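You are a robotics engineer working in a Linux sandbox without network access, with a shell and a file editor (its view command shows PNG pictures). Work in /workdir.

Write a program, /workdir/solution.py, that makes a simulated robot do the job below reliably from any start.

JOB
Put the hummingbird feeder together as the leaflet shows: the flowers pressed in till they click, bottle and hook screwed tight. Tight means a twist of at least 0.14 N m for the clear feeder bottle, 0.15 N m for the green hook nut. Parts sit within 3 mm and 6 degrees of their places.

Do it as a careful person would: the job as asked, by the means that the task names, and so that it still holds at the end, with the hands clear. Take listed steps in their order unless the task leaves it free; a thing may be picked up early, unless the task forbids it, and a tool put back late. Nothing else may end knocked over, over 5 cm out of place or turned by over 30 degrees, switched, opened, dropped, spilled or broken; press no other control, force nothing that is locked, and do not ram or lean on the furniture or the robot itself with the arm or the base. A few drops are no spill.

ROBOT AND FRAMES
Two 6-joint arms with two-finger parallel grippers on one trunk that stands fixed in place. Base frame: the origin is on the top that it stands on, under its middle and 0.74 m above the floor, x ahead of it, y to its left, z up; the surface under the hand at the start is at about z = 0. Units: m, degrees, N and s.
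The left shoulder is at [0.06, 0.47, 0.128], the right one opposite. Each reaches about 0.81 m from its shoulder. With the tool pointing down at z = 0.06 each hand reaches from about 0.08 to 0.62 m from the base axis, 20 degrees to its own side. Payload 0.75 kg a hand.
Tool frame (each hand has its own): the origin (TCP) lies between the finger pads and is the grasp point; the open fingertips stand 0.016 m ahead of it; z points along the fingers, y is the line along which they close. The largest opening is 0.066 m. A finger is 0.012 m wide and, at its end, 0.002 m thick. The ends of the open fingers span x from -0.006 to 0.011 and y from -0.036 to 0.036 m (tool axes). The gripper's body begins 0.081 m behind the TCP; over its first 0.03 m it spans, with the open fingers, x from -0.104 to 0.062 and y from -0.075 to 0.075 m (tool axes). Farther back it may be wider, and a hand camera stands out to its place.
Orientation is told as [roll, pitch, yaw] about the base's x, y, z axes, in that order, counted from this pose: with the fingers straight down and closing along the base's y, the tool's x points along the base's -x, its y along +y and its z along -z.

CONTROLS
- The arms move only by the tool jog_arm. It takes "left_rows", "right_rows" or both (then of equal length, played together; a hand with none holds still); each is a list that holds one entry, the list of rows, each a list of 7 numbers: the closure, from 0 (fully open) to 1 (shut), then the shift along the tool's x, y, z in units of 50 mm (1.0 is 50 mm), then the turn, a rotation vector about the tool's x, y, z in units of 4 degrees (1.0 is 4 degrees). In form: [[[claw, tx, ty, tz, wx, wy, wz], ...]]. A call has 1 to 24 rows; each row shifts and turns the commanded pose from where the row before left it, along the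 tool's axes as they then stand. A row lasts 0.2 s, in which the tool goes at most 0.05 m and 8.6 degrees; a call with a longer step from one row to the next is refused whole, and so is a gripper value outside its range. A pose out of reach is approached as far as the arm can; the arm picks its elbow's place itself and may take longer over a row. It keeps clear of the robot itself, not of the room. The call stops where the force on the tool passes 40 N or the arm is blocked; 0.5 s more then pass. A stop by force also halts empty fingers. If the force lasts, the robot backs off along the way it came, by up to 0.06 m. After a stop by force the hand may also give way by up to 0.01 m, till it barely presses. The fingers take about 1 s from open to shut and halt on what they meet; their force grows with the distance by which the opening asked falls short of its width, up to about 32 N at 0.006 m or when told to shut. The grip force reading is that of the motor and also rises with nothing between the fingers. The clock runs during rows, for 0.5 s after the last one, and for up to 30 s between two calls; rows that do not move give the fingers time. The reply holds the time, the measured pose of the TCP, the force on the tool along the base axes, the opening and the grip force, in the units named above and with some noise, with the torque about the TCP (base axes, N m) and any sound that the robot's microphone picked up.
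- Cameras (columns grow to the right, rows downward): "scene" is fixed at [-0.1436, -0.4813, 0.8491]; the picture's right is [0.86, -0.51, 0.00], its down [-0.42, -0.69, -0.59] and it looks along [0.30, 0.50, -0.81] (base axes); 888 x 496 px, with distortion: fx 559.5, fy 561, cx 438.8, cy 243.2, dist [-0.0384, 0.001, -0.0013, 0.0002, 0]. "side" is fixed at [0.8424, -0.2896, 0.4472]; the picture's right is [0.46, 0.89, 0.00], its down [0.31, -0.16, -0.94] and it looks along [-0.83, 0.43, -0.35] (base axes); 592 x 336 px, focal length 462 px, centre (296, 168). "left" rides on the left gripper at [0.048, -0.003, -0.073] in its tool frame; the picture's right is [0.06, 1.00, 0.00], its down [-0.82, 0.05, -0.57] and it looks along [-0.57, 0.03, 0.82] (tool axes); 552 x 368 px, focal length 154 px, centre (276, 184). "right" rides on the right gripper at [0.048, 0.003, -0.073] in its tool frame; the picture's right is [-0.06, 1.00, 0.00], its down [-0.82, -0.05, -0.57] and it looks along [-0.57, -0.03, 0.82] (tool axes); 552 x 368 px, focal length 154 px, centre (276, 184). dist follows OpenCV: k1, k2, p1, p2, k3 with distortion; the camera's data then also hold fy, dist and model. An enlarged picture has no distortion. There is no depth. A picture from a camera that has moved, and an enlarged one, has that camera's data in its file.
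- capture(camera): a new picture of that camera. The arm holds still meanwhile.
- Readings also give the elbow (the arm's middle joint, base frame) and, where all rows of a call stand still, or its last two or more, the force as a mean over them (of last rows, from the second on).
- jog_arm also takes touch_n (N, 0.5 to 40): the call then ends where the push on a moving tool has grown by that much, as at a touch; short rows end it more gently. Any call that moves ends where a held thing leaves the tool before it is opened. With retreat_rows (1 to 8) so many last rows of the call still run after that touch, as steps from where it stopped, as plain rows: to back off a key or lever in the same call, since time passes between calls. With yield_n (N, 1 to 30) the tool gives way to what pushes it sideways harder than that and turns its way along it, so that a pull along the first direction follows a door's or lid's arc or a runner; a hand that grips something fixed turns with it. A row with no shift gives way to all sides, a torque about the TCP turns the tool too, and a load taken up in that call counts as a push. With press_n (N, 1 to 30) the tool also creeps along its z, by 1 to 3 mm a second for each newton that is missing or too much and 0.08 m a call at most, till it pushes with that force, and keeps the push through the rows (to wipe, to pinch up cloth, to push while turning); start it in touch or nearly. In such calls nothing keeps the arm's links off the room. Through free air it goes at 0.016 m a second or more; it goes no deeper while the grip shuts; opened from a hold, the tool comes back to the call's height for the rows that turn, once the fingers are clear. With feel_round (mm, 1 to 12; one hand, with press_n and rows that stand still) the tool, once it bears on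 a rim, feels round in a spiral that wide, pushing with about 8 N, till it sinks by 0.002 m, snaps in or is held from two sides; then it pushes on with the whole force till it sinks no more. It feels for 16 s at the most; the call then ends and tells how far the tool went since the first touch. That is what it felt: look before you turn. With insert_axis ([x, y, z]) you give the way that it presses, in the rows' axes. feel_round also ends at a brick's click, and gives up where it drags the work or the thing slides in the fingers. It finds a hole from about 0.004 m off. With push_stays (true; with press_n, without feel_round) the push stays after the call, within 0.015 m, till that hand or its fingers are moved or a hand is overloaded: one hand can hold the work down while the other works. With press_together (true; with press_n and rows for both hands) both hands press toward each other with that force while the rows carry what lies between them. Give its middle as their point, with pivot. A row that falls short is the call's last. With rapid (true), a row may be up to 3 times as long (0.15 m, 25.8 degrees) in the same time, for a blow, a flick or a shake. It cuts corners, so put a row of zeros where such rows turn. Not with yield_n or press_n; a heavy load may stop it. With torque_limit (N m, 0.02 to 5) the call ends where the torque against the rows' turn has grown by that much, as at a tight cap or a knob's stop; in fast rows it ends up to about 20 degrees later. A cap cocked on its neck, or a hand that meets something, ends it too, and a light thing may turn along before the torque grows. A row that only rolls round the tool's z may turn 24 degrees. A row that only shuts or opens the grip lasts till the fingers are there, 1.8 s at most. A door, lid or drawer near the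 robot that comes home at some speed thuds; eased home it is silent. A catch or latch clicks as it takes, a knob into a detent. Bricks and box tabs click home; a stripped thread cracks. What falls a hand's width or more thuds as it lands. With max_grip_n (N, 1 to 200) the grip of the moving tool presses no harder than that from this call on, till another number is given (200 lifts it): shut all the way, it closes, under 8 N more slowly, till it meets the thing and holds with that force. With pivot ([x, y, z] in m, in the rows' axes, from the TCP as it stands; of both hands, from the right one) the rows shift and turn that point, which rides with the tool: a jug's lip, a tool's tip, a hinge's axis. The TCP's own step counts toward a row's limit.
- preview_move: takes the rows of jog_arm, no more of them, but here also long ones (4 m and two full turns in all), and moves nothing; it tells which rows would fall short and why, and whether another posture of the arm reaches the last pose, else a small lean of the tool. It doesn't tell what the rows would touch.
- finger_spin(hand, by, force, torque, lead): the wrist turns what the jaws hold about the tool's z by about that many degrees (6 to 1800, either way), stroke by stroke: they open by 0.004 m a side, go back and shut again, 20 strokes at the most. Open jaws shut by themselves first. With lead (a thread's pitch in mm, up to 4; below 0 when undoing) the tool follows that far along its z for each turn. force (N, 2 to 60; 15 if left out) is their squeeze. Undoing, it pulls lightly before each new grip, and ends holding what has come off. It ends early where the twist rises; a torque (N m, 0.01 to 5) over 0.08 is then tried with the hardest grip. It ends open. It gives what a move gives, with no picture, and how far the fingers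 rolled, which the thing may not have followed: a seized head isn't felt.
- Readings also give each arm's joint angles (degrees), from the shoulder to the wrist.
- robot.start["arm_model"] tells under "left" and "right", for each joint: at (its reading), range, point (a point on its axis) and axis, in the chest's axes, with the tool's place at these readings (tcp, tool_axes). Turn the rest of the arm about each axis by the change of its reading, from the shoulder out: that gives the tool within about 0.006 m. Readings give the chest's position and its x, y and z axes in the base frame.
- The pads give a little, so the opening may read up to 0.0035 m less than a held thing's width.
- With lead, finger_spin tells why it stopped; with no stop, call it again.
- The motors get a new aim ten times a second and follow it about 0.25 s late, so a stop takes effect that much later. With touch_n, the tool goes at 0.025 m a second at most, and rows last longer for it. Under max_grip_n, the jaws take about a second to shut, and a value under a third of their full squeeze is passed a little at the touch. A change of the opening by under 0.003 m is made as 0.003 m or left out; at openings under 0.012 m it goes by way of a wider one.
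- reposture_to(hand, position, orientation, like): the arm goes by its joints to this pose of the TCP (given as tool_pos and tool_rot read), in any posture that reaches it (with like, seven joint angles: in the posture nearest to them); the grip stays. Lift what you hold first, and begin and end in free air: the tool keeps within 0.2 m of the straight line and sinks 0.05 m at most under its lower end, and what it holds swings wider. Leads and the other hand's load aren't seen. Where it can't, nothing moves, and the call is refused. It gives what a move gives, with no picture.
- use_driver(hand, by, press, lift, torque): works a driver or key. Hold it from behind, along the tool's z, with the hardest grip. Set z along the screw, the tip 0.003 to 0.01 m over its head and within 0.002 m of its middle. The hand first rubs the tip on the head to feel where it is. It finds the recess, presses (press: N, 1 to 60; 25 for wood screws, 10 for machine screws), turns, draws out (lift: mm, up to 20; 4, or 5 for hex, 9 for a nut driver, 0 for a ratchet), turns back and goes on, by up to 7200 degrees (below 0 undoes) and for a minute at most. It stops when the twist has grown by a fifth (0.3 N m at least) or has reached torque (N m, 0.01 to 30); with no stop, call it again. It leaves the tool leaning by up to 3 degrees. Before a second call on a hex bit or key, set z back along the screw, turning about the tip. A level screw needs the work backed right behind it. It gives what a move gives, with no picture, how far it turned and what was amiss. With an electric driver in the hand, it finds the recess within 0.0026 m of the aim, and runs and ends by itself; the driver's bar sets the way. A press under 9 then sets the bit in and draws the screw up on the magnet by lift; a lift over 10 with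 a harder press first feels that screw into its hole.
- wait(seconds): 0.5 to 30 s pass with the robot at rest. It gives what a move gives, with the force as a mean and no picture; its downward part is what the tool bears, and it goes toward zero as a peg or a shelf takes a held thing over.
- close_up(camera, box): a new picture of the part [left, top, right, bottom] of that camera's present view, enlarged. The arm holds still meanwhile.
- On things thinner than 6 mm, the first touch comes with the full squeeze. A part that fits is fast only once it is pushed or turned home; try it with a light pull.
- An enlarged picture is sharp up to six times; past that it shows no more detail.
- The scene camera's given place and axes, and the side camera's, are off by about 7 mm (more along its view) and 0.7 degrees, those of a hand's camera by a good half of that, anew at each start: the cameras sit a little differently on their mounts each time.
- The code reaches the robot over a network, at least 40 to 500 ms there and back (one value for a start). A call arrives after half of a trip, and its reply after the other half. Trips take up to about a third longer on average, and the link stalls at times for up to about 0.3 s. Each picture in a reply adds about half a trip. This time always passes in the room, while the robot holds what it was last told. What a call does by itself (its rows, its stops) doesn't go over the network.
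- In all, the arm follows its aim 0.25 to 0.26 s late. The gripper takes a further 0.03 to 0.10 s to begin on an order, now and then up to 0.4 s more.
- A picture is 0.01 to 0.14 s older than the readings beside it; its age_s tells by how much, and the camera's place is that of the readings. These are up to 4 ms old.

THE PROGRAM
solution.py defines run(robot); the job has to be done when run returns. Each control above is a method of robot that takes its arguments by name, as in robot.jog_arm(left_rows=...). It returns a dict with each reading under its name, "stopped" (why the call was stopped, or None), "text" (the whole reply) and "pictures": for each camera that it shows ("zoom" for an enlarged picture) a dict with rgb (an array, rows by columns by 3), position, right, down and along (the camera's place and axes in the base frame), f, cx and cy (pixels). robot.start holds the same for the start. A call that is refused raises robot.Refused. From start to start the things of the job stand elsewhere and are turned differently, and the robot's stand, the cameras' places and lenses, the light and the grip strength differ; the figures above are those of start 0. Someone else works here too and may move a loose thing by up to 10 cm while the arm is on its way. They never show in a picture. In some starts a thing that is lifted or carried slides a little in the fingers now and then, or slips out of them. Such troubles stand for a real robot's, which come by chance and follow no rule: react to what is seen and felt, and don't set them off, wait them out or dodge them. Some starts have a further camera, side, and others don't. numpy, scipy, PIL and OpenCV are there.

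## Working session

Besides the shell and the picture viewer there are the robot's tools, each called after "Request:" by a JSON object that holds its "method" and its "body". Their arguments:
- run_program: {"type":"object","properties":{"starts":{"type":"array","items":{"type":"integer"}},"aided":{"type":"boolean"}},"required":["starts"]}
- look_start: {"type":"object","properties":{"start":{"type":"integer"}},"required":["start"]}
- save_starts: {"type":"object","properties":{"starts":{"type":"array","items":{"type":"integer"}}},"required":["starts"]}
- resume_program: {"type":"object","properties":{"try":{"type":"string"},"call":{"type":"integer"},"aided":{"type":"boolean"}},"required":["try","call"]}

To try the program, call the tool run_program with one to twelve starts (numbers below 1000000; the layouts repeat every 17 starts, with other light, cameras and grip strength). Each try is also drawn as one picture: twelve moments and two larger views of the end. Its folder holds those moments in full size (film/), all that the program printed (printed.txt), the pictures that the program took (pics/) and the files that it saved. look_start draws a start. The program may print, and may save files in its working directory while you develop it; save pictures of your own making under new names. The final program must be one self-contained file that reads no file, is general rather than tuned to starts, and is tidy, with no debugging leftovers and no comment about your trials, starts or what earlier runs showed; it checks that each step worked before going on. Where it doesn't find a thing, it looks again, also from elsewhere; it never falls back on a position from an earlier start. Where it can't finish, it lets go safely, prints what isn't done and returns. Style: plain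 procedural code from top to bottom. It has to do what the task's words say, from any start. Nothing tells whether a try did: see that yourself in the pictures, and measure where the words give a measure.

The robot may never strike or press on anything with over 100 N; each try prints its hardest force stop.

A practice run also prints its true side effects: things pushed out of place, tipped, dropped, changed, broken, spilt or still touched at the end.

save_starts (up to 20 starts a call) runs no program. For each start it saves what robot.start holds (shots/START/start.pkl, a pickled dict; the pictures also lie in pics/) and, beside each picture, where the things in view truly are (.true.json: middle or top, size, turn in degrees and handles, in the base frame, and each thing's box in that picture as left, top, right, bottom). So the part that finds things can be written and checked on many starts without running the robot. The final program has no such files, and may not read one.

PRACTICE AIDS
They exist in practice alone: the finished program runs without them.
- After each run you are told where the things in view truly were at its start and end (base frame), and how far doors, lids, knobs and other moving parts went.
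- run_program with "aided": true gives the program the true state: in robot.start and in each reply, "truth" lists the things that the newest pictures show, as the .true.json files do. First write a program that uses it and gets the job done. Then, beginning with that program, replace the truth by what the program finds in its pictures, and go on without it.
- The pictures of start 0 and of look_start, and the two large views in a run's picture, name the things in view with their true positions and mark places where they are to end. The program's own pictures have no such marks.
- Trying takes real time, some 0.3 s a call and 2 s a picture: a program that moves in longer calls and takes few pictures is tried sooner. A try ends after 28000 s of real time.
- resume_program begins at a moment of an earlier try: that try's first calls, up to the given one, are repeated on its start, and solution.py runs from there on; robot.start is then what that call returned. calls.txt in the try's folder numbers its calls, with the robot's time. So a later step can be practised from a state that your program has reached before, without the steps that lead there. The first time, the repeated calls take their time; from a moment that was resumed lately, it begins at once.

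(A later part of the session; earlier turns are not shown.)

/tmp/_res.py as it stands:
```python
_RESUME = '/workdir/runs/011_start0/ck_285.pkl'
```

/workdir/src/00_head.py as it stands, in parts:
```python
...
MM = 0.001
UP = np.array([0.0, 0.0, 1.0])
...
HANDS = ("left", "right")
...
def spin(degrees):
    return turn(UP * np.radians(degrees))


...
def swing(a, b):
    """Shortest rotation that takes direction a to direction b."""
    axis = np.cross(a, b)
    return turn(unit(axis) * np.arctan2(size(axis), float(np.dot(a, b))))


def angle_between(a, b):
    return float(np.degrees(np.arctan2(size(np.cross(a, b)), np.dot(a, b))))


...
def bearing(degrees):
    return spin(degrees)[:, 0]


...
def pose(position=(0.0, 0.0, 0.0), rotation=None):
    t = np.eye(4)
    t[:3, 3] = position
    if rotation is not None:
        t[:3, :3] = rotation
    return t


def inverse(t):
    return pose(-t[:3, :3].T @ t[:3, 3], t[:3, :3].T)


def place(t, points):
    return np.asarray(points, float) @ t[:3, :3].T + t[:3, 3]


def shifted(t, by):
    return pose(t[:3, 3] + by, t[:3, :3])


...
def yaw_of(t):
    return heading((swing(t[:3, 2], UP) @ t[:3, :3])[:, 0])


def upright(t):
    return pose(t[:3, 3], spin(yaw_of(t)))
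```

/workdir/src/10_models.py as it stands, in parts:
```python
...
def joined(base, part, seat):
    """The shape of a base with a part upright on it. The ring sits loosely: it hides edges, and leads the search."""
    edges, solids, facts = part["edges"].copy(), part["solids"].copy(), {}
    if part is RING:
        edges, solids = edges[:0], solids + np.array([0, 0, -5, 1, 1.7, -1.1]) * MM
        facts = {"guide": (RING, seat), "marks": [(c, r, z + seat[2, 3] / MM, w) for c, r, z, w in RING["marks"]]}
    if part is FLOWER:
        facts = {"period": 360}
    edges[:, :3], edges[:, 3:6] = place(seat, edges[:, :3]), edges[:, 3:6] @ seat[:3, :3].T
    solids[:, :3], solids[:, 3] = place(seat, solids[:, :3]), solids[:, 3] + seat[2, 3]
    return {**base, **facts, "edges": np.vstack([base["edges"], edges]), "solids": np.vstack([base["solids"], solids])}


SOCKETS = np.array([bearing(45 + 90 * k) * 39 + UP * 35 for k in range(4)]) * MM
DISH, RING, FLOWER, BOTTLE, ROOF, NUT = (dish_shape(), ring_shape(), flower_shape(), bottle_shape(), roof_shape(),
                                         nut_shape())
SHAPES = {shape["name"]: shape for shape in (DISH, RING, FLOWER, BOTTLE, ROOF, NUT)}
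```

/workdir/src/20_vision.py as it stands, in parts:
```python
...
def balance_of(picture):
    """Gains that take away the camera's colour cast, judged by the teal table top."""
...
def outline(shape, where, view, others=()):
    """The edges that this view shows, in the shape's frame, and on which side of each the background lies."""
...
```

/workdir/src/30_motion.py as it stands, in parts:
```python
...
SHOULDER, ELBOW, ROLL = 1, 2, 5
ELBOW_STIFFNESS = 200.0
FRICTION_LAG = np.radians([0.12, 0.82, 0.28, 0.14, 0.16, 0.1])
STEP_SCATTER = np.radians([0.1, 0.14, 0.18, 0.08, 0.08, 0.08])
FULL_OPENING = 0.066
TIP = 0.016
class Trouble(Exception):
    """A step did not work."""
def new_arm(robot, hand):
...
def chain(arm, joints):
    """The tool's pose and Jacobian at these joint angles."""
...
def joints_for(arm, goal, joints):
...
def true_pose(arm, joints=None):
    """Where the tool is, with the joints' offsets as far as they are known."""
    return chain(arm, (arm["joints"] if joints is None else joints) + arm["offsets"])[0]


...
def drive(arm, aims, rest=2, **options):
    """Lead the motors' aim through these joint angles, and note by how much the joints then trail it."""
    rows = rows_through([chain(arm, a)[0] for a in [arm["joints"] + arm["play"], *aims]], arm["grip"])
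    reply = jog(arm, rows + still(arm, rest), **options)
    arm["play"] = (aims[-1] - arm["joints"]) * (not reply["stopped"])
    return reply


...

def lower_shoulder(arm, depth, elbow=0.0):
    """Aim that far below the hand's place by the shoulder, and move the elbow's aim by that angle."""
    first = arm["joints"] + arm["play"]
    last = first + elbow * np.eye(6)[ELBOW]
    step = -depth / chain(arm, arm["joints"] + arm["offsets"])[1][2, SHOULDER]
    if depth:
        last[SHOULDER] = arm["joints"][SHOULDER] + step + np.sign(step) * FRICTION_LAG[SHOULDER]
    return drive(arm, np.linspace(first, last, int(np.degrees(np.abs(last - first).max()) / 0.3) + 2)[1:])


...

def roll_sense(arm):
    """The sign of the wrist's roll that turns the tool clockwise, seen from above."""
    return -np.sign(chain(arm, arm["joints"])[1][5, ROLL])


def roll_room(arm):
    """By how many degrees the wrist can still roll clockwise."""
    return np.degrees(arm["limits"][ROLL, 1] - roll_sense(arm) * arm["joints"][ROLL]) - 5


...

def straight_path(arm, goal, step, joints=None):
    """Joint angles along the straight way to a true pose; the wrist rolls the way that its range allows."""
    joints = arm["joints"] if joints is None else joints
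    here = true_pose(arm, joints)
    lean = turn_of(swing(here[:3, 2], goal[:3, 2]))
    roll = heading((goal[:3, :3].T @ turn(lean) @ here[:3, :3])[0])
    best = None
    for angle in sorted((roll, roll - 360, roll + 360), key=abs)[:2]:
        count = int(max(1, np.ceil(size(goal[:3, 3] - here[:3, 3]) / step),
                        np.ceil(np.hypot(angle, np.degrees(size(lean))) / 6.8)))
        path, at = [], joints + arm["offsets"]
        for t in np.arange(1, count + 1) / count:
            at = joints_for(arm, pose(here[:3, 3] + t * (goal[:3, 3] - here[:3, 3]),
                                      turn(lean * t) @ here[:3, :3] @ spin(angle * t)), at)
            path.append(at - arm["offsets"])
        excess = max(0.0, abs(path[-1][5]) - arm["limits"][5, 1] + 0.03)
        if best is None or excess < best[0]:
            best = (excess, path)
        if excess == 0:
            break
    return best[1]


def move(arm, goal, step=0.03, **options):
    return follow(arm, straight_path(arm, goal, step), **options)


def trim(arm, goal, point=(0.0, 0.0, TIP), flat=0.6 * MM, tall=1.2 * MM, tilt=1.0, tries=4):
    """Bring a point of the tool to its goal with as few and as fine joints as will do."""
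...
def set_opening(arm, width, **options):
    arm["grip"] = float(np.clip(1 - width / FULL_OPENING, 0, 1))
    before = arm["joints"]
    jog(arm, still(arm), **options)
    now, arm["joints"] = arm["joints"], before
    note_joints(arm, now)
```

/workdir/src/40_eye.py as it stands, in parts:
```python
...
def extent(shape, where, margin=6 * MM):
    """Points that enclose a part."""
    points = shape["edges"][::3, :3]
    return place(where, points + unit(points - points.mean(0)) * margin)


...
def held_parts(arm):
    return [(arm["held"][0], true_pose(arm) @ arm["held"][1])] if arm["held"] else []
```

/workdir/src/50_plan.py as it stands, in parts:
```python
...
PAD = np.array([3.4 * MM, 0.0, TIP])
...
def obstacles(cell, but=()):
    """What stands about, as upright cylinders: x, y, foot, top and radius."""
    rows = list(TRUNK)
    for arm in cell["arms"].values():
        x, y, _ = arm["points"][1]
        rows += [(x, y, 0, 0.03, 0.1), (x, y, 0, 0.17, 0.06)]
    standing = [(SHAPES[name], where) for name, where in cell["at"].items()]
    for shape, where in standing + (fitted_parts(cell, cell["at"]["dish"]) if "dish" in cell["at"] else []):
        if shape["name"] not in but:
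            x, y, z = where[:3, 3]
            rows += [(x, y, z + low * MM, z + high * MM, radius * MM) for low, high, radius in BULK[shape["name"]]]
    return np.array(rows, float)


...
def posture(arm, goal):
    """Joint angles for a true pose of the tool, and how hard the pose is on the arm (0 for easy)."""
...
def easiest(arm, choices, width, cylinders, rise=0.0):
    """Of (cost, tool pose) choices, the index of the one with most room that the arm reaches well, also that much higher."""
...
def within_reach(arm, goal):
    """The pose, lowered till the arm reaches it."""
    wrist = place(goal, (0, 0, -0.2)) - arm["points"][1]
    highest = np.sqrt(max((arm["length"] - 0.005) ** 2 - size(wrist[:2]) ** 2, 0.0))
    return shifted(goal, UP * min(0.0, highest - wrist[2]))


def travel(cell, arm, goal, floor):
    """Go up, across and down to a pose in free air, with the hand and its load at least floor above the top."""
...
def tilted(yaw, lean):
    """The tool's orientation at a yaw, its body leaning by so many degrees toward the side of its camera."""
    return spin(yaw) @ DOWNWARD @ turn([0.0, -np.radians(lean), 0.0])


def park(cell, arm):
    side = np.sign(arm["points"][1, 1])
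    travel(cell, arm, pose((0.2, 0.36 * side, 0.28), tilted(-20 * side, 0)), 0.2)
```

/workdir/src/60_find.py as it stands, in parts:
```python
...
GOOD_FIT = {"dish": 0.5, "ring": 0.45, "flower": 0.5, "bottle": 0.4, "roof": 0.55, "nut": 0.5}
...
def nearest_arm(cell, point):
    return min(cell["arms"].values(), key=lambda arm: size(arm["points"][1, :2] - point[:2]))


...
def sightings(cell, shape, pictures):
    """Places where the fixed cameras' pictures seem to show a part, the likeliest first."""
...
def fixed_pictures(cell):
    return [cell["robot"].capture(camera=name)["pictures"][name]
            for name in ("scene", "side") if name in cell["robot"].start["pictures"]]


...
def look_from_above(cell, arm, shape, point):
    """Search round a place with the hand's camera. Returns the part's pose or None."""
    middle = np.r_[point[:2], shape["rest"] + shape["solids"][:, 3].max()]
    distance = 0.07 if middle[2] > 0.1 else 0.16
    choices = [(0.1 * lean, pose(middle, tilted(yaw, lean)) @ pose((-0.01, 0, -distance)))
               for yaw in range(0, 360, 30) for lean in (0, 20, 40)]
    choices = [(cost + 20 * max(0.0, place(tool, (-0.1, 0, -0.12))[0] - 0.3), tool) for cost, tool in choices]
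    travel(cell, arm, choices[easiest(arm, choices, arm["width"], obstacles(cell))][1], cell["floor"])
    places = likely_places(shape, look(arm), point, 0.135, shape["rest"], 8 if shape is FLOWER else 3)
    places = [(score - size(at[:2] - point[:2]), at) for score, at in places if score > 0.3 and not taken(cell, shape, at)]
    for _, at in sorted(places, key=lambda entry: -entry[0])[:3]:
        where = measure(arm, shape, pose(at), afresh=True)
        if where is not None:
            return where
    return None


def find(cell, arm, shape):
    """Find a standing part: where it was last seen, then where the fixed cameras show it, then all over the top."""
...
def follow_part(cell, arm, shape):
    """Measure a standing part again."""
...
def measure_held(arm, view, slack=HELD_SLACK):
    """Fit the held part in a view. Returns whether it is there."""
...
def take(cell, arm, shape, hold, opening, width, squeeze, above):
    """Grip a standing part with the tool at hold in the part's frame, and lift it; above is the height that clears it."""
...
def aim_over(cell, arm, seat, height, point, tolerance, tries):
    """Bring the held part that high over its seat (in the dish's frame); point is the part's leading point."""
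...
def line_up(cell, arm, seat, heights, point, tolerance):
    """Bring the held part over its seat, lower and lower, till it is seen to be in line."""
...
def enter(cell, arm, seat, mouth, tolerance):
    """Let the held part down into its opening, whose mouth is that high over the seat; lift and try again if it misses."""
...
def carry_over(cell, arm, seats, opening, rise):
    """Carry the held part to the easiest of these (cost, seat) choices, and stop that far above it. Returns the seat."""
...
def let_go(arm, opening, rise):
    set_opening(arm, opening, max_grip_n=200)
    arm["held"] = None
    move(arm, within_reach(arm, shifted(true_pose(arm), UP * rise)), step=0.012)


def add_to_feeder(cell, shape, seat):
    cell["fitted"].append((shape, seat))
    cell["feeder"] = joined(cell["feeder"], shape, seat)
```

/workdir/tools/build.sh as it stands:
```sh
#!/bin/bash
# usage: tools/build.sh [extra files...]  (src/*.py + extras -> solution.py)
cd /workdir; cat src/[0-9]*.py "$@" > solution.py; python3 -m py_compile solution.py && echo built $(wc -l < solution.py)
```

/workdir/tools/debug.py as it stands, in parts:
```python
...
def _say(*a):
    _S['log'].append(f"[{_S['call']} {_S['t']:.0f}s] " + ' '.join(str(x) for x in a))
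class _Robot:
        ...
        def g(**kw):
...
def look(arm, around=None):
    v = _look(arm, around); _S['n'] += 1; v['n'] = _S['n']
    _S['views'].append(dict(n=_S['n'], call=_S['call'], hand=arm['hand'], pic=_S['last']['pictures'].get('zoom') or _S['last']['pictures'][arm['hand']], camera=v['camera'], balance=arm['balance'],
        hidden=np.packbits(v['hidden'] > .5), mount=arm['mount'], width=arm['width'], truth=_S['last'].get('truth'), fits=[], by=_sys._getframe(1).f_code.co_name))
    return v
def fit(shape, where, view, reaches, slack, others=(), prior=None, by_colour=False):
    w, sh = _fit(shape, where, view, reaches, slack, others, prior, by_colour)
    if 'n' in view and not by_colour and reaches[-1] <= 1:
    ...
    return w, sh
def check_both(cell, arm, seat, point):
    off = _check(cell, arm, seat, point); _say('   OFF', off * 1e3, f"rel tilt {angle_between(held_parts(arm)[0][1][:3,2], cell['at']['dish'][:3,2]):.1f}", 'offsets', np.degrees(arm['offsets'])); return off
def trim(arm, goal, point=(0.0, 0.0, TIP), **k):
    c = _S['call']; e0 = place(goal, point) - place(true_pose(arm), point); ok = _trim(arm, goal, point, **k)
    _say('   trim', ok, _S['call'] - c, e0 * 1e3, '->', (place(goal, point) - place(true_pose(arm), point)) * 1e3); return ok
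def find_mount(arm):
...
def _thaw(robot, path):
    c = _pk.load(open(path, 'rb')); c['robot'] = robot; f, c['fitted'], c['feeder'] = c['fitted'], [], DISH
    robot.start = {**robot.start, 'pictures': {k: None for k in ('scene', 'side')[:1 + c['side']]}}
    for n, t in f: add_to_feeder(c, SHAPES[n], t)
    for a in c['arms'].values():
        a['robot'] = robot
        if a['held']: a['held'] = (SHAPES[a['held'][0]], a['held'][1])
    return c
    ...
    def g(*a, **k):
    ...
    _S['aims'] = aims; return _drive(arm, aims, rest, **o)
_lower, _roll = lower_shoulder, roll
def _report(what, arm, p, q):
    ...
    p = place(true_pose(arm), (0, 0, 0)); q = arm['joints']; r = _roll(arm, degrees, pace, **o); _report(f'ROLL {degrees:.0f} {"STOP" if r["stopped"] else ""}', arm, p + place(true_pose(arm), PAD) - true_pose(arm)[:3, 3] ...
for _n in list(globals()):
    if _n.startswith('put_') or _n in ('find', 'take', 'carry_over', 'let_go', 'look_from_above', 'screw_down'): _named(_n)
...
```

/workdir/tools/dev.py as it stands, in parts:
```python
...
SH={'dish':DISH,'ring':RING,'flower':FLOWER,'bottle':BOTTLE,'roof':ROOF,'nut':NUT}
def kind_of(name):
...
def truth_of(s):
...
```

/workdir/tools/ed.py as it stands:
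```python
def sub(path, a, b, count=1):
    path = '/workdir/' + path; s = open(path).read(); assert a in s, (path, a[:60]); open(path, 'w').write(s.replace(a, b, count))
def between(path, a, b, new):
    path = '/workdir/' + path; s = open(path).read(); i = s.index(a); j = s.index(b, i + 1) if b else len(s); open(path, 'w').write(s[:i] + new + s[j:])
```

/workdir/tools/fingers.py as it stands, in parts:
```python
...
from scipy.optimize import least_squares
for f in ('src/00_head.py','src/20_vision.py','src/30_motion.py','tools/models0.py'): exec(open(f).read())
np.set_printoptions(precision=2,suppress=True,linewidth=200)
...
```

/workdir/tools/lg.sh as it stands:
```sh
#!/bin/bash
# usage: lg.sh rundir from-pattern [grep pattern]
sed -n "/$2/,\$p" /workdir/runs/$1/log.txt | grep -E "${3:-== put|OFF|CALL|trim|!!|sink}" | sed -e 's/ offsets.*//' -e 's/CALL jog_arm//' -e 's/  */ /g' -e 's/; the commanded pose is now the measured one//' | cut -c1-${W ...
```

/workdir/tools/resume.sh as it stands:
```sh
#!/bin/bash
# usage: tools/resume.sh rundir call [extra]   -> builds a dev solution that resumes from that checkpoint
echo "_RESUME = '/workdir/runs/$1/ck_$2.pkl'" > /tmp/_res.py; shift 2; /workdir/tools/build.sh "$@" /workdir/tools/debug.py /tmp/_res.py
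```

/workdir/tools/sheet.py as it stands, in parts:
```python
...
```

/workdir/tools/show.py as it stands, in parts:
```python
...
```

```bash
cd /workdir; cat > /tmp/l.py <<'E'
exec(open('/workdir/tools/dev.py').read())
for s in range(17):
    T=truth_of(s); g={}
    for t in T: g.setdefault(kind_of(t['name']) or t['name'],[]).append(t)
    l=g['leaflet'][0] if 'leaflet' in g else None
    print(s,l and {k:v for k,v in l.items() if k not in('name','boxes','box')},'roof',g['roof'][0]['centre'][:2] if 'roof' in g else None, sorted(set(g)-set(SH)-{'leaflet','drying board'}))
E
python3 /tmp/l.py; python3 tools/sheet.py pics/a.png 3 600 $(for s in 1 4 6 11 14 16; do ls shots/$s/pics/*scene.png; done)
```

```text
0 {'centre': [0.449, 0.256, 0.133], 'size': [0.42, 0.193, 0.265], 'yaw': -80.0, 'tilt': 0, 'foot_top_z': [0.0, 0.265]} roof [0.229, 0.209] []
1 {'centre': [0.413, 0.161, 0.133], 'size': [0.42, 0.193, 0.265], 'yaw': -86.0, 'tilt': 0, 'foot_top_z': [0.0, 0.265]} roof [0.225, 0.152] []
2 {'centre': [0.455, 0.188, 0.133], 'size': [0.42, 0.193, 0.265], 'yaw': -85.0, 'tilt': 0, 'foot_top_z': [0.0, 0.265]} roof [0.239, 0.283] []
3 {'centre': [0.471, 0.346, 0.133], 'size': [0.42, 0.193, 0.265], 'yaw': -86.0, 'tilt': 0, 'foot_top_z': [0.0, 0.265]} roof [0.266, 0.251] []
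4 {'centre': [0.48, 0.265, 0.133], 'size': [0.42, 0.193, 0.265], 'yaw': -84.0, 'tilt': 0, 'foot_top_z': [0.0, 0.265]} roof [0.25, 0.218] []
5 {'centre': [0.44, 0.179, 0.133], 'size': [0.42, 0.193, 0.265], 'yaw': -95.0, 'tilt': 0, 'foot_top_z': [0.0, 0.265]} roof [0.224, 0.245] []
6 None roof [0.024, -0.123] []
7 {'centre': [0.429, 0.174, 0.133], 'size': [0.42, 0.193, 0.265], 'yaw': -98.0, 'tilt': 0, 'foot_top_z': [0.0, 0.265]} roof [0.225, 0.282] []
8 {'centre': [0.433, 0.296, 0.133], 'size': [0.42, 0.193, 0.265], 'yaw': -91.0, 'tilt': 0, 'foot_top_z': [0.0, 0.265]} roof [0.235, 0.242] []
9 {'centre': [0.492, 0.186, 0.133], 'size': [0.42, 0.193, 0.265], 'yaw': -92.0, 'tilt': 0, 'foot_top_z': [0.0, 0.265]} roof [0.241, 0.213] []
10 {'centre': [0.451, 0.199, 0.133], 'size': [0.42, 0.193, 0.265], 'yaw': -79.0, 'tilt': 0, 'foot_top_z': [0.0, 0.265]} roof [0.222, 0.225] []
11 {'centre': [0.431, 0.064, 0.133], 'size': [0.42, 0.193, 0.265], 'yaw': -83.0, 'tilt': 0, 'foot_top_z': [0.0, 0.265]} roof [0.22, 0.19] []
12 {'centre': [0.412, 0.262, 0.133], 'size': [0.42, 0.193, 0.265], 'yaw': -91.0, 'tilt': 0, 'foot_top_z': [0.0, 0.265]} roof [0.231, 0.254] []
13 {'centre': [0.396, 0.167, 0.133], 'size': [0.42, 0.193, 0.265], 'yaw': -91.0, 'tilt': 0, 'foot_top_z': [0.0, 0.265]} roof [0.22, 0.24] []
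14 {'centre': [0.471, 0.283, 0.133], 'size': [0.42, 0.193, 0.265], 'yaw': -92.0, 'tilt': 0, 'foot_top_z': [0.0, 0.265]} roof [0.255, 0.271] []
15 {'centre': [0.466, 0.207, 0.133], 'size': [0.42, 0.193, 0.265], 'yaw': -86.0, 'tilt': 0, 'foot_top_z': [0.0, 0.265]} roof [0.234, 0.206] []
16 {'centre': [0.435, 0.145, 0.133], 'size': [0.42, 0.193, 0.265], 'yaw': -92.0, 'tilt': 0, 'foot_top_z': [0.0, 0.265]} roof [0.239, 0.239] []
```

View /workdir/pics/a.png

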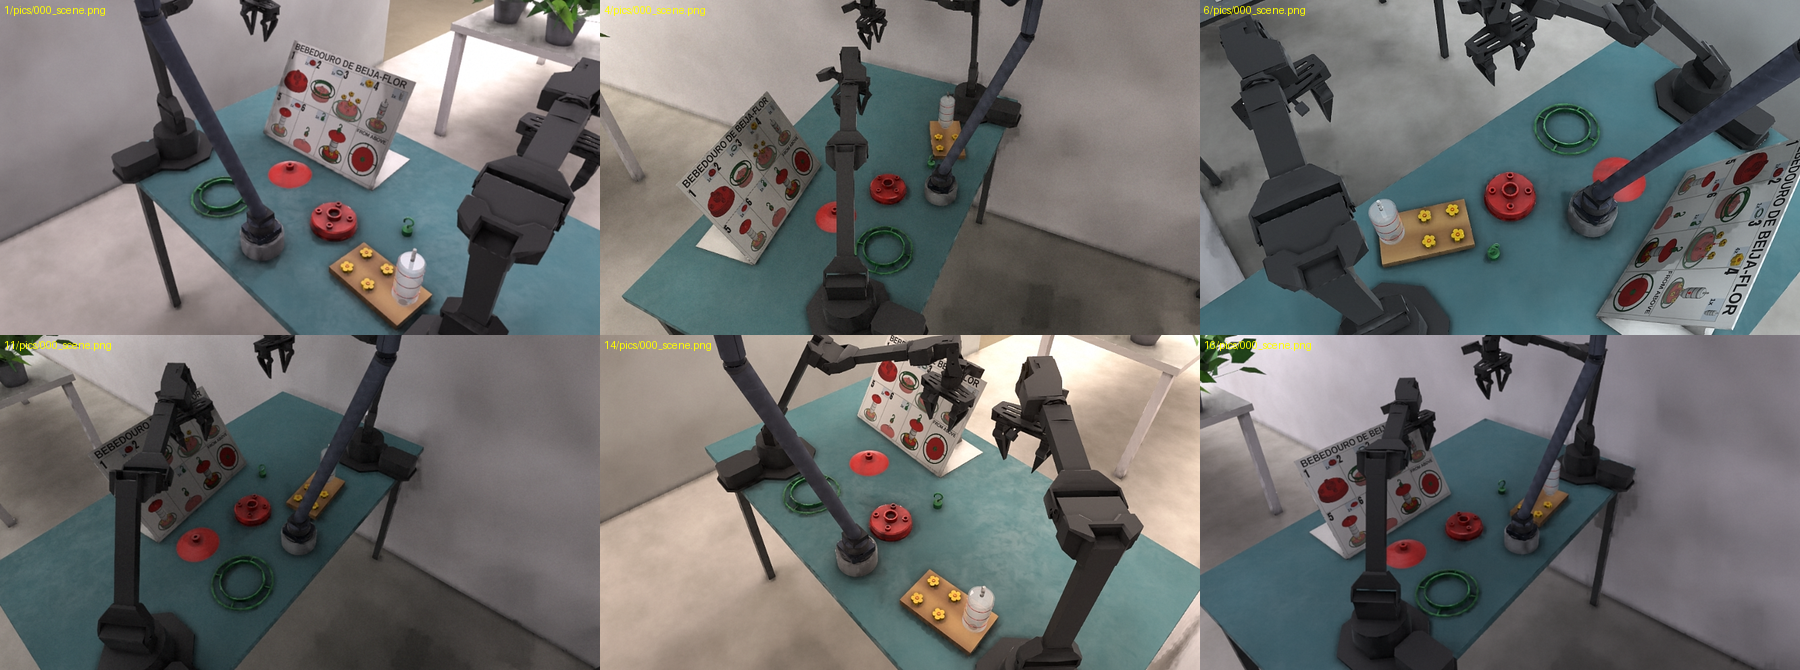

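```bash
cd /workdir; python3 - <<'E'
exec(open('/workdir/tools/ed.py').read())
sub('src/30_motion.py','\nELBOW_STIFFNESS = 200.0','\nSTIFFNESS = np.array([90.0, 350.0, 210.0, 15.0, 15.0, 7.0])')
between('src/30_motion.py','def lower_shoulder(','def roll_sense','''def shift_aim(arm, change):
    """Change the motors' aim gently by these angles."""
    first = arm["joints"] + arm["play"]
    count = int(np.degrees(max(np.abs(change[:3]).max() / 0.3, np.abs(change).max() / 1.5))) + 1
    return drive(arm, [first + change * (k + 1) / count for k in range(count)])


def sink(arm, depth):
    """Feel downward by the shoulder alone, which keeps the hand from straying sideways. Returns how far it went."""
    before, jacobian = chain(arm, arm["joints"] + arm["offsets"])
    step = -depth / jacobian[2, SHOULDER]
    shift_aim(arm, (step + np.sign(step) * FRICTION_LAG - arm["play"]) * np.eye(6)[SHOULDER])
    most = np.where(np.arange(6) == SHOULDER, np.inf, FRICTION_LAG)
    arm["play"] = np.clip(arm["play"], -most, most)
    return before[2, 3] - true_pose(arm)[2, 3]


def strayed(arm, stance):
    """By what angles the joints are off from holding the tool straight over or under its stance."""
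    here = true_pose(arm)
    wanted = pose(np.r_[stance[:2, 3], here[2, 3]], swing(here[:3, 2], stance[:3, 2]) @ here[:3, :3])
    off = arm["joints"] + arm["offsets"] - joints_for(arm, wanted, arm["joints"] + arm["offsets"])
    return off * (np.arange(6) != ROLL)


def bear_down(arm, stance, force, tries=4):
    """Press straight down with that force on what the hand holds, and keep the soft joints from bending aside."""
    for _ in range(tries):
        lacking = min(force - arm["force"][2], 10.0)
        if abs(lacking) < 2.5 or "snap" in arm["heard"]:
            break
        levers = chain(arm, arm["joints"] + arm["offsets"])[1][2]
        change = -lacking * levers / STIFFNESS - 0.7 * strayed(arm, stance)
        down = -np.sign(levers[SHOULDER])
        change[SHOULDER] += down * max(0.0, 0.7 * FRICTION_LAG[SHOULDER] - down * arm["play"][SHOULDER])
        shift_aim(arm, change)


def ease_off(arm, stance):
    """Take the load off, so that the hand stays in its place when it opens."""
    shift_aim(arm, -arm["play"] - strayed(arm, stance))


''')
sub('src/30_motion.py','''def straight_path''','''def twist(arm):
    """The clockwise torque on what the hand holds, from its reading and from how far the wrist trails its aim."""
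    return (arm["moment"][2] + STIFFNESS[ROLL] * arm["play"][ROLL] * roll_sense(arm)) / 2


def straight_path''')
sub('src/50_plan.py','''    standing = [(SHAPES''','''    for end, way in zip(cell["span"], (-1, 1)):
        rows += [(end + way * (5 + 0.45 * z), 0, z, z + 0.03, 5) for z in np.arange(0, 0.25, 0.03)]
    standing = [(SHAPES''')
sub('src/50_plan.py','''"""What stands about, as upright cylinders: x, y, foot, top and radius."""''','''"""What stands about, as upright cylinders: x, y, foot, top and radius.

    The leaflet may stand anywhere before or behind the span of the parts, and leans away from them.
    """''')
sub('src/60_find.py','''    choices = [(cost + 20 * max(0.0, place(tool, (-0.1, 0, -0.12))[0] - 0.3), tool) for cost, tool in choices]
''','')
sub('src/10_models.py','''    if part is FLOWER:
        facts = {"period": 360}
''','''    if part is FLOWER:
        facts = {"period": 360}
    if part is ROOF:
        facts = {"guide": (ROOF, seat), "period": 0, "level": ROOF["level"]}
''')
between('tools/debug.py','_lower, _roll =','for _n in list','''_shift_aim, _roll = shift_aim, roll
def _f(v, n=2): return ' '.join(f'{x:.{n}f}' for x in v)
def _report(what, arm, p, q):
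    tau = -chain(arm, arm['joints'])[1].T @ np.r_[arm['force'], arm['moment']]
    _say(f'   {what} went', _f((true_pose(arm)[:3, 3] - p[:3, 3]) * 1e3, 1), f'tilt {angle_between(true_pose(arm)[:3,2], p[:3,2]):.1f}', 'F', _f(arm['force'], 0), f"Mz {arm['moment'][2]:.2f} | play", _f(np.degrees(arm['play'])), '| tau', _f(tau), f"w {arm['width']*1e3:.1f}")
def shift_aim(arm, change):
    p = true_pose(arm); q = arm['joints']; r = _shift_aim(arm, change); _report('sink:' + _sys._getframe(1).f_code.co_name[:4], arm, p, q); return r
def roll(arm, degrees, pace, **o):
    p = true_pose(arm); q = arm['joints']; r = _roll(arm, degrees, pace, **o); _report(f'sink:ROLL {degrees:.0f}/{np.degrees(arm["joints"]-q)[5]:.0f} {"STOP" if r["stopped"] else ""}', arm, p, q); return r
''')
sub('tools/debug.py',"c['robot'] = robot;","c['robot'] = robot; c.setdefault('span', (-0.07, 0.31));")
E
cat > src/70_steps.py <<'E'

# ---------------------------------------------------------------- screwing

TIGHT = 0.23


def tighten(arm, stance):
    """Press the feeder down so that it cannot turn along, and twist in small steps. Returns whether the twist got tight."""
    bear_down(arm, stance, 25)
    for count in range(12):
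        if roll_room(arm) < 3 or (count > 3 and twist(arm) < 0.09):
            break
        roll(arm, min(roll_room(arm), 3.0 if twist(arm) > 0.12 else 5.0), 1.5)
        if twist(arm) > TIGHT and arm["moment"][2] > 0.8 * TIGHT:
            return True
    return False


def screw_down(cell, arm, seat, opening):
    """Turn the held part clockwise, stroke by stroke, till it is tight."""
    name = arm["held"][0]["name"]
    for _ in range(14):
        stance, tight = true_pose(arm), False
        while roll_room(arm) > 30 and not tight:
            bear_down(arm, stance, 15, 3)
            stopped = roll(arm, min(roll_room(arm), 130), 6, torque_limit=0.1)["stopped"]
            tight = (stopped or twist(arm) > 0.12) and roll_room(arm) > 30 and tighten(arm, stance)
        ease_off(arm, stance)
        off = check_both(cell, arm, seat, (0, 0, 0))
        if tight:
            return off
        set_opening(arm, opening)
        roll(arm, roll_room(arm) - 335, 16)
        set_opening(arm, 0.0)
    raise Trouble(f"the {name} did not get tight")


def touch_down(arm, depth):
    """Feel downward by about that far, or till the held part rests on something. Returns how far it went."""
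    gone = 0.0
    for _ in range(3 + int(depth / (4 * MM))):
        if arm["force"][2] > 3.5 or gone > depth - MM:
            break
        gone += sink(arm, np.clip(depth - gone, 3 * MM, 5 * MM))
    return gone


def with_room_to_roll(cell, arm, height):
    """Seats at that height, each with a cost that grows as the wrist has less room to roll clockwise from it."""
    seats = [pose(UP * height, spin(a)) for a in range(0, 360, 15)]
    tools = [upright(cell["at"]["dish"]) @ seat @ inverse(arm["held"][1]) for seat in seats]
    return [(6 * roll_sense(arm) * posture(arm, tool)[0][ROLL], seat) for tool, seat in zip(tools, seats)]


# ---------------------------------------------------------------- the leaflet's steps

BOTTLE_SEAT, ROOF_SEAT, NUT_SEAT, STUD_TIP = 27.7 * MM, 142 * MM, 175.7 * MM, 187.7 * MM


def tip_hold(height, yaw, lean):
    """The tool in a part's frame, with its fingertips round the part's axis and no lower than that height."""
    return pose(UP * (height + 5 * MM * np.sin(np.radians(abs(lean)))), tilted(yaw, lean)) @ pose(-PAD)


def put_ring(cell):
    arm = nearest_arm(cell, cell["at"]["ring"][:3, 3])
    dish = upright(find(cell, arm, DISH))
    ring = upright(find(cell, arm, RING))
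    holds = [pose(bearing(a) * 0.079 + UP * 1.0 * MM, tilted(a + side, 0)) @ pose(-PAD)
             for a in range(15, 360, 30) for side in (90, -90)]
    quarters = [pose(UP * 6 * MM, spin(90 * k)) for k in range(4)]
    hold = holds[easiest(arm, [(0.0, ring @ hold) for hold in holds], 0.016, obstacles(cell, ("ring",)), 0.05)]
    take(cell, arm, RING, hold, 0.016, 0.006, 200, 0.016)
    seat = carry_over(cell, arm, [(0.0, seat) for seat in quarters], 0.014, 0.06)
    check_both(cell, arm, seat, (0, 0, 0))
    off = line_up(cell, arm, seat, [0.04, 0.024, 0.010, 0.003], (0, 0, 0), 1.0 * MM)
    sink(arm, off[2] + 0.5 * MM)
    check_both(cell, arm, seat, (0, 0, 0))
    let_go(arm, 0.014, 0.06)
    add_to_feeder(cell, RING, seat)
    park(cell, arm)


def put_flower(cell, arm, socket):
    flower = upright(find(cell, arm, FLOWER))
    holds = [(0.12 * abs(lean), tip_hold(9.8 * MM, a, lean)) for a in range(18, 360, 36) for lean in (0, 10, -10, 20, -20)]
    hold = holds[easiest(arm, [(cost, flower @ hold) for cost, hold in holds], 0.04, obstacles(cell, ("flower",)), 0.03)][1]
    cell["at"]["flower"] = take(cell, arm, FLOWER, hold, 0.04, 0.026, 200, 0.009)
    seats = [(0.0, pose(socket - UP * 8 * MM, spin(a))) for a in range(0, 360, 15)]
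    seat = carry_over(cell, arm, seats, 0.036, 0.04)
    check_both(cell, arm, seat, (0, 0, 0))
    aim_over(cell, arm, seat, 0.022, (0, 0, 0), MM, 1)
    check_both(cell, arm, seat, (0, 0, 0))
    arm["heard"] = ""
    off = enter(cell, arm, seat, 8 * MM, 0.7 * MM)
    touch_down(arm, off[2])
    stance = true_pose(arm)
    for force in (9, 15, 21, 26, 30):
        bear_down(arm, stance, force, 2)
    ease_off(arm, stance)
    arm["heard"] = ""
    check_both(cell, arm, seat, (0, 0, 0))
    seat = pose(seat[:3, 3], spin(yaw_of(inverse(cell["at"]["dish"]) @ held_parts(arm)[0][1])))
    let_go(arm, 0.036, 0.04)
    add_to_feeder(cell, FLOWER, seat)


def put_bottle(cell, arm):
    bottle = upright(find(cell, arm, BOTTLE))
    holds = [pose(UP * 0.105, tilted(a, 0)) for a in range(0, 360, 15)]
    hold = holds[easiest(arm, [(0.0, bottle @ hold) for hold in holds], FULL_OPENING, obstacles(cell, ("bottle",)), 0.07)]
    take(cell, arm, BOTTLE, hold, FULL_OPENING, 0.051, 200, 0.07)
    seat = carry_over(cell, arm, with_room_to_roll(cell, arm, BOTTLE_SEAT), FULL_OPENING, 0.04)
    check_both(cell, arm, seat, (0, 0, 0))
    aim_over(cell, arm, seat, 0.024, (0, 0, 0), MM, 1)
    check_both(cell, arm, seat, (0, 0, 0))
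    off = enter(cell, arm, seat, 12.3 * MM, 0.8 * MM)
    touch_down(arm, off[2] - 4 * MM)
    screw_down(cell, arm, seat, FULL_OPENING)
    let_go(arm, FULL_OPENING, 0.08)
    add_to_feeder(cell, BOTTLE, seat)
    park(cell, arm)


def stud_tip(cell, arm):
    """Where the tip of the fitted bottle's stud is seen from here, or None."""
    where = upright(cell["at"]["dish"]) @ pose(UP * BOTTLE_SEAT)
    view = look(arm, extent(BOTTLE, where)[BOTTLE["edges"][::3, 2] > 0.08])
    found, share = fit(BOTTLE, where, view, (5, 2.5, 1.5, 1), (0.01, 0.01, 2 * MM, 0.4, 0.4, 1.0), held_parts(arm))
    return place(found, UP * (STUD_TIP - BOTTLE_SEAT)) if share > GOOD_FIT["bottle"] else None


def put_roof(cell):
    arm = nearest_arm(cell, cell["at"]["roof"][:3, 3])
    dish = upright(find(cell, arm, cell["feeder"]))
    over = dish @ pose(UP * (STUD_TIP + 8 * MM))
    ways = [(yaw, lean) for yaw in range(0, 360, 20) for lean in (0, 12, 24, -12, -24, 36)]
    choices = [(0.1 * abs(lean), over @ tip_hold(22.5 * MM, yaw, lean)) for yaw, lean in ways]
    k = easiest(arm, choices, 0.04, obstacles(cell), 0.01)
    above, lean = choices[k][1], ways[k][1]
    choices = []
    for angle in range(0, 360, 30):
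        aside = bearing(angle) * 0.11
        view = {**arm["wide"], "camera": shifted(above, aside) @ arm["mount"]}
        seen = outline(BOTTLE, dish @ pose(UP * BOTTLE_SEAT), view, [(ROOF, shifted(over, aside))])
        choices.append((-0.1 * np.sum(seen["points"][:, 2] > 0.1), shifted(above, aside)))
    beside = choices[easiest(arm, choices, 0.04, obstacles(cell))][1]
    travel(cell, arm, shifted(above, -UP * 0.022), 0.19)
    follow_part(cell, arm, cell["feeder"])
    tip = stud_tip(cell, arm)
    offsets = arm["offsets"]
    move(arm, above)
    move(arm, beside)
    drift = tip - stud_tip(cell, arm)
    print("drift", drift * 1e3, "lean", lean, tip * 1e3, (beside - above)[:3, 3] * 1e3)

    roof = upright(find(cell, arm, ROOF))
    holds = [tip_hold(22.5 * MM, yaw, lean) for yaw in range(0, 360, 20)]
    hold = holds[easiest(arm, [(0.0, roof @ hold) for hold in holds], 0.04, obstacles(cell, ("roof",)), 0.05)]
    take(cell, arm, ROOF, hold, 0.04, 0.022, 200, 0.014)
    arm["offsets"] = offsets
    travel(cell, arm, beside, 0.05)
    measure_held(arm, look(arm, extent(*held_parts(arm)[0])))
    seen = stud_tip(cell, arm) + drift
    print("moved", (seen - tip) * 1e3)
    mouth = place(arm["held"][1], UP * 17 * MM)
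    rotation = swing(held_parts(arm)[0][1][:3, 2], UP) @ true_pose(arm)[:3, :3]
    move(arm, pose(seen + UP * 25 * MM, rotation) @ pose(-mouth))
    goal = pose(seen + UP * 4 * MM, rotation) @ pose(-mouth)
    move(arm, goal, step=0.012)
    trim(arm, goal, mouth, 0.6 * MM, 1.4 * MM, tries=8)
    print("gone", touch_down(arm, 0.012), place(true_pose(arm), mouth) * 1e3)
    measure_held(arm, look(arm, extent(*held_parts(arm)[0])))
    move(arm, pose(seen - UP * 22 * MM, rotation) @ pose(-mouth), step=0.004)
    print("gone", touch_down(arm, 0.016), place(true_pose(arm), mouth) * 1e3)
    measure_held(arm, look(arm, extent(*held_parts(arm)[0])))
    print("roof at", held_parts(arm)[0][1][:3, 3] * 1e3)
    ease_off(arm, true_pose(arm))
    let_go(arm, 0.04, 0.04)
    add_to_feeder(cell, ROOF, pose(UP * ROOF_SEAT))
    look(arm, extent(ROOF, dish @ pose(UP * ROOF_SEAT)))
    park(cell, arm)


def put_nut(cell):
    arm = nearest_arm(cell, cell["at"]["nut"][:3, 3])
    nut = upright(find(cell, arm, NUT))
    holds = [pose(UP * (TIP + 2.5 * MM), tilted(a, 0)) for a in (0, 180)]
    hold = holds[easiest(arm, [(0.0, nut @ hold) for hold in holds], 0.04, obstacles(cell, ("nut",)), 0.06)]
    take(cell, arm, NUT, hold, 0.04, 0.025, 200, 0.02)
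    seat = carry_over(cell, arm, with_room_to_roll(cell, arm, NUT_SEAT), 0.04, 0.025)
    check_both(cell, arm, seat, (0, 0, 0))
    off = enter(cell, arm, seat, STUD_TIP - NUT_SEAT, 0.7 * MM)
    touch_down(arm, off[2] - 2 * MM)
    screw_down(cell, arm, seat, 0.04)
    let_go(arm, 0.04, 0.06)
    add_to_feeder(cell, NUT, seat)
    park(cell, arm)


def set_up(robot):
    cell = {"robot": robot, "arms": {hand: new_arm(robot, hand) for hand in HANDS}, "at": {}, "fitted": [], "feeder": DISH,
            "floor": 0.19, "span": (-0.07, 0.3)}
    for arm in sorted(cell["arms"].values(), key=lambda arm: -arm["read"][1, 3] * np.sign(arm["points"][1, 1])):
        move(arm, within_reach(arm, shifted(true_pose(arm), UP * max(0.0, 0.29 - arm["read"][2, 3]))), rest=0)
        park(cell, arm)
        find_mount(arm)
        arm["balance"] = balance_of(robot.capture(camera=arm["hand"])["pictures"][arm["hand"]])
    pictures = fixed_pictures(cell)
    for shape in (DISH, RING, ROOF, FLOWER, NUT, BOTTLE):
        points = sightings(cell, shape, pictures)
        if points:
            cell["at"][shape["name"]] = pose(points[0])
    return cell


def assemble(cell):
    if not cell["fitted"]:
        put_ring(cell)
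    arm = nearest_arm(cell, cell["at"]["flower"][:3, 3])
    if len(cell["fitted"]) == 1:
        find(cell, arm, cell["feeder"])
        cell["at"]["bottle"] = cell["at"].get("bottle", cell["at"]["flower"])
        find(cell, arm, BOTTLE)
    cell["floor"] = 0.075
    for socket in SOCKETS[len(cell["fitted"]) - 1:]:
        put_flower(cell, arm, socket)
    if len(cell["fitted"]) == 5:
        put_bottle(cell, arm)
    park(cell, arm)
    if len(cell["fitted"]) == 6:
        put_roof(cell)
    put_nut(cell)


def run(robot):
    assemble(set_up(robot))
E
python3 - <<'E'
import pickle
c=pickle.load(open('/workdir/runs/013_start0/ck_421.pkl','rb'))
for a in c['arms'].values(): a['heard']=''
pickle.dump(c,open('/workdir/runs/013_start0/ck_421.pkl','wb')); print(c['_entry'],[f[0] for f in c['fitted']],list(c['at']))
E
tail -2 runs/013_start0/calls.txt; tools/resume.sh 013_start0 421
```

```text
(None, []) ['ring', 'flower', 'flower', 'flower', 'flower', 'bottle'] ['dish', 'roof', 'nut', 'flower']
420 704.6 s jog_arm
421 705.1 s close_up
built 1472
```

Request:
{"method": "resume_program", "body": {"try": "013_start0", "call": 421, "aided": true}}

```text
start 0: the program ran to its end; ended at 757 s after 32 calls; force stops 0; side effects: feeder roof is still touched; picture: runs/014_start0/film.png
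truly, at the start (base frame, m): red feeder dish middle [0.17, 0.014, 0.02], turned -99.0 degrees; green perch ring middle [0.043, 0.22, 0.006], turned -77.0 degrees; red feeder roof middle [0.229, 0.209, 0.017], turned -92.0 degrees; yellow feeder flower middle [0.016, -0.122, 0.019], turned -85.0 degrees; yellow feeder flower middle [0.021, -0.182, 0.019], turned -85.0 degrees; yellow feeder flower middle [0.075, -0.117, 0.019], turned -85.0 degrees; yellow feeder flower middle [0.08, -0.177, 0.019], turned -85.0 degrees; clear feeder bottle middle [0.057, -0.248, 0.086], turned -85.0 degrees; green hook nut middle [0.15, -0.093, 0.026], turned -113.0 degrees; leaflet middle [0.449, 0.256, 0.133], turned -80.0 degrees; drying board middle [0.051, -0.183, 0.009], turned -85.0 degrees
truly, at the end (base frame, m): red feeder dish middle [0.165, 0.013, 0.02], turned -126.0 degrees; green perch ring middle [0.164, 0.012, 0.012], turned -125.0 degrees; red feeder roof middle [0.168, 0.012, 0.194], turned -82.0 degrees; yellow feeder flower middle [0.203, 0.018, 0.036], turned -138.0 degrees; yellow feeder flower middle [0.159, 0.05, 0.036], turned -109.0 degrees; yellow feeder flower middle [0.171, -0.027, 0.036], turned -122.0 degrees; yellow feeder flower middle [0.126, 0.006, 0.036], turned -138.0 degrees; clear feeder bottle middle [0.165, 0.013, 0.108], turned -120.0 degrees; green hook nut middle [0.15, -0.093, 0.026], turned -113.0 degrees; drying board middle [0.053, -0.186, 0.009], turned -84.0 degrees; leaflet middle [0.449, 0.256, 0.133], turned -80.0 degrees
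drift [-0.1 -0.9 -0.5] lean 0 [163.5  11.3 187.4] [95.3 55.   0. ]
moved [ 0.1  0.  -0.2]
Traceback (most recent call last):
  File "solution.py", line 1463, in run
    assemble(cell)
    ~~~~~~~~^^^^^^
  File "solution.py", line 1366, in assemble
    put_roof(cell)
    ~~~~~~~~^^^^^^
  File "solution.py", line 1437, in g
    try: return f(*a, **k)
                ~^^^^^^^^^
  File "solution.py", line 1305, in put_roof
    trim(arm, goal, mouth, 0.6 * MM, 1.4 * MM, tries=8)
    ~~~~^^^^^^^^^^^^^^^^^^^^^^^^^^^^^^^^^^^^^^^^^^^^^^^
TypeError: trim() takes from 2 to 3 positional arguments but 5 were given

calls 453 views 14 clock 756.9
```

```bash
cd /workdir; sed -i 's/def trim(arm, goal, point=(0.0, 0.0, TIP), \*\*k):/def trim(arm, goal, point=(0.0, 0.0, TIP), *a, **k):/; s/ok = _trim(arm, goal, point, \*\*k)/ok = _trim(arm, goal, point, *a, **k)/' tools/debug.py; W=150 tools/lg.sh 014_start0 'put_roof' 'fit|==|trim'; python3 tools/show.py runs/014_start0 3 3 4 5 10 13 14
```

```text
[422 709s] == put_roof 
[422 709s] == find left dish
[422 709s] == look_from_above left dish
[425 713s] v2 fit dish 0.42 moved [0.4 1.8 0.5] [-0. 0.5 -0.2] at [161.5 10.9 0.5] tilt 0.5
[425 713s] v2 fit dish 0.84 moved [1.6 1.6 0.5] [-0.1 0.1 0.8] at [162.6 10.7 0.5] tilt 0.2
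[427 718s] v3 fit dish 0.87 moved [ 0.3 -0.1 0.1] [-0. -0. 0.] at [163.3 11.2 0.1] tilt 0.0
[428 718s] v4 fit bottle 0.88 moved [-0. 0.1 -0.3] [ 0. 0. -0.] at [163.4 11.4 27.4] tilt 0.1
[431 724s] v5 fit bottle 0.84 moved [0.5 1.5 0.2] [ 0.2 -0.1 0. ] at [163.9 12.9 27.9] tilt 0.2
[431 724s] == find left roof
[431 724s] == look_from_above left roof
[434 727s] v7 fit roof 0.98 moved [4. 0.9 0.1] [0.1 0.1 0. ] at [227. 207.9 0.1] tilt 0.2
[434 727s] v7 fit roof 0.98 moved [4. 0.9 0.1] [0.1 0.1 0. ] at [227. 207.9 0.1] tilt 0.2
[434 727s] == take left roof
[437 732s] v8 fit roof 0.94 moved [0.1 0.4 0. ] [-0. 0. 0.2] at [227.2 208. 0.1] tilt 0.1
[439 736s] trim True 1 [-0.1 -0.8 -0.4] -> [-0.1 -0.3 0.2]
[440 736s] v9 fit roof 0.93 moved [ 0.2 -0.2 -0.1] [ 0. -0. -3.] at [227.5 207.8 -0.1] tilt 0.1
[441 739s] trim True 0 [0.2 0. 0.2] -> [0.2 0. 0.2]
[442 739s] v10 fit roof 0.90 moved [-0.3 0.1 0.2] [-0. 0. -2.2] at [227.2 207.8 0.2] tilt 0.0
[443 741s] trim True 0 [ 0.1 -0.1 -0.2] -> [ 0.1 -0.1 -0.2]
[444 741s] v11 fit roof 0.95 moved [-0.3 -0.1 -0.2] [ 0. -0. 0.2] at [226.9 207.6 -0.1] tilt 0.0
[448 748s] v12 fit roof 0.93 moved [-0. 0.3 0.2] [ 0.1 -0.1 0. ] at [225.7 208.1 26.1] tilt 0.3
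[450 751s] v13 fit roof 0.97 moved [ 0.1 0. -0.1] [ 0. -0. -0.] at [258.8 64.4 192.3] tilt 0.7
[451 751s] v14 fit bottle 0.77 moved [ 0.3 1.3 -0. ] [ 0.1 0. -0. ] at [163.7 12.7 27.7] tilt 0.1
 trim(arm, goal, mouth, 0.6 * MM, 1.4 * MM, tries=8)
TypeError: trim() takes from 2 to 3 positional arguments but 5 were given
```

View /workdir/pics/a.png

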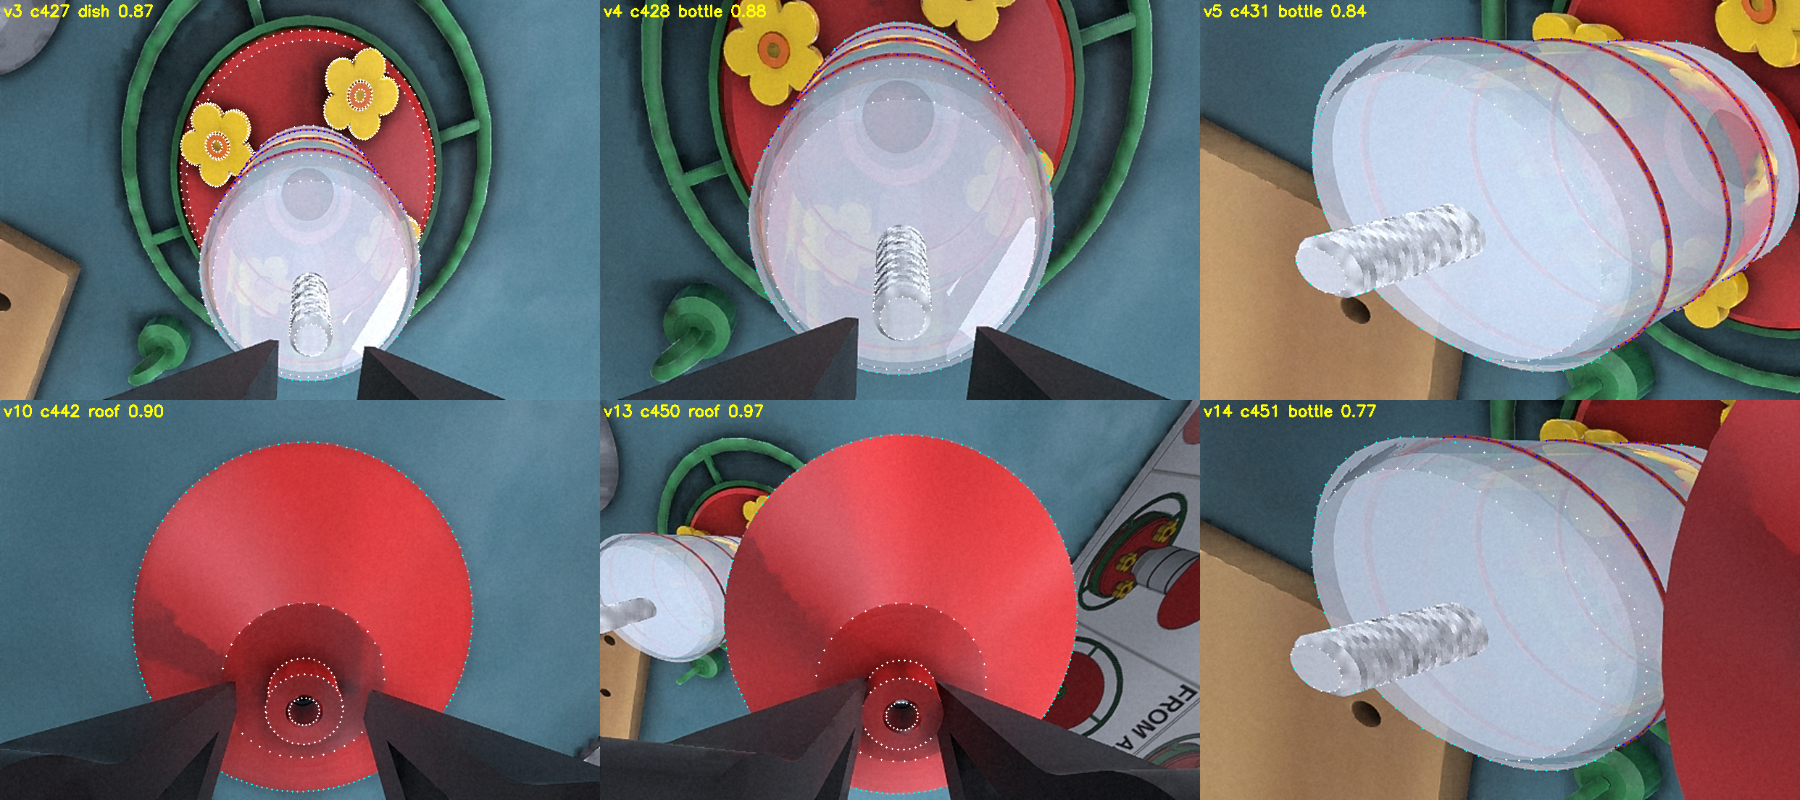

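```bash
cd /workdir; tools/resume.sh 013_start0 421
```

```text
built 1472
```

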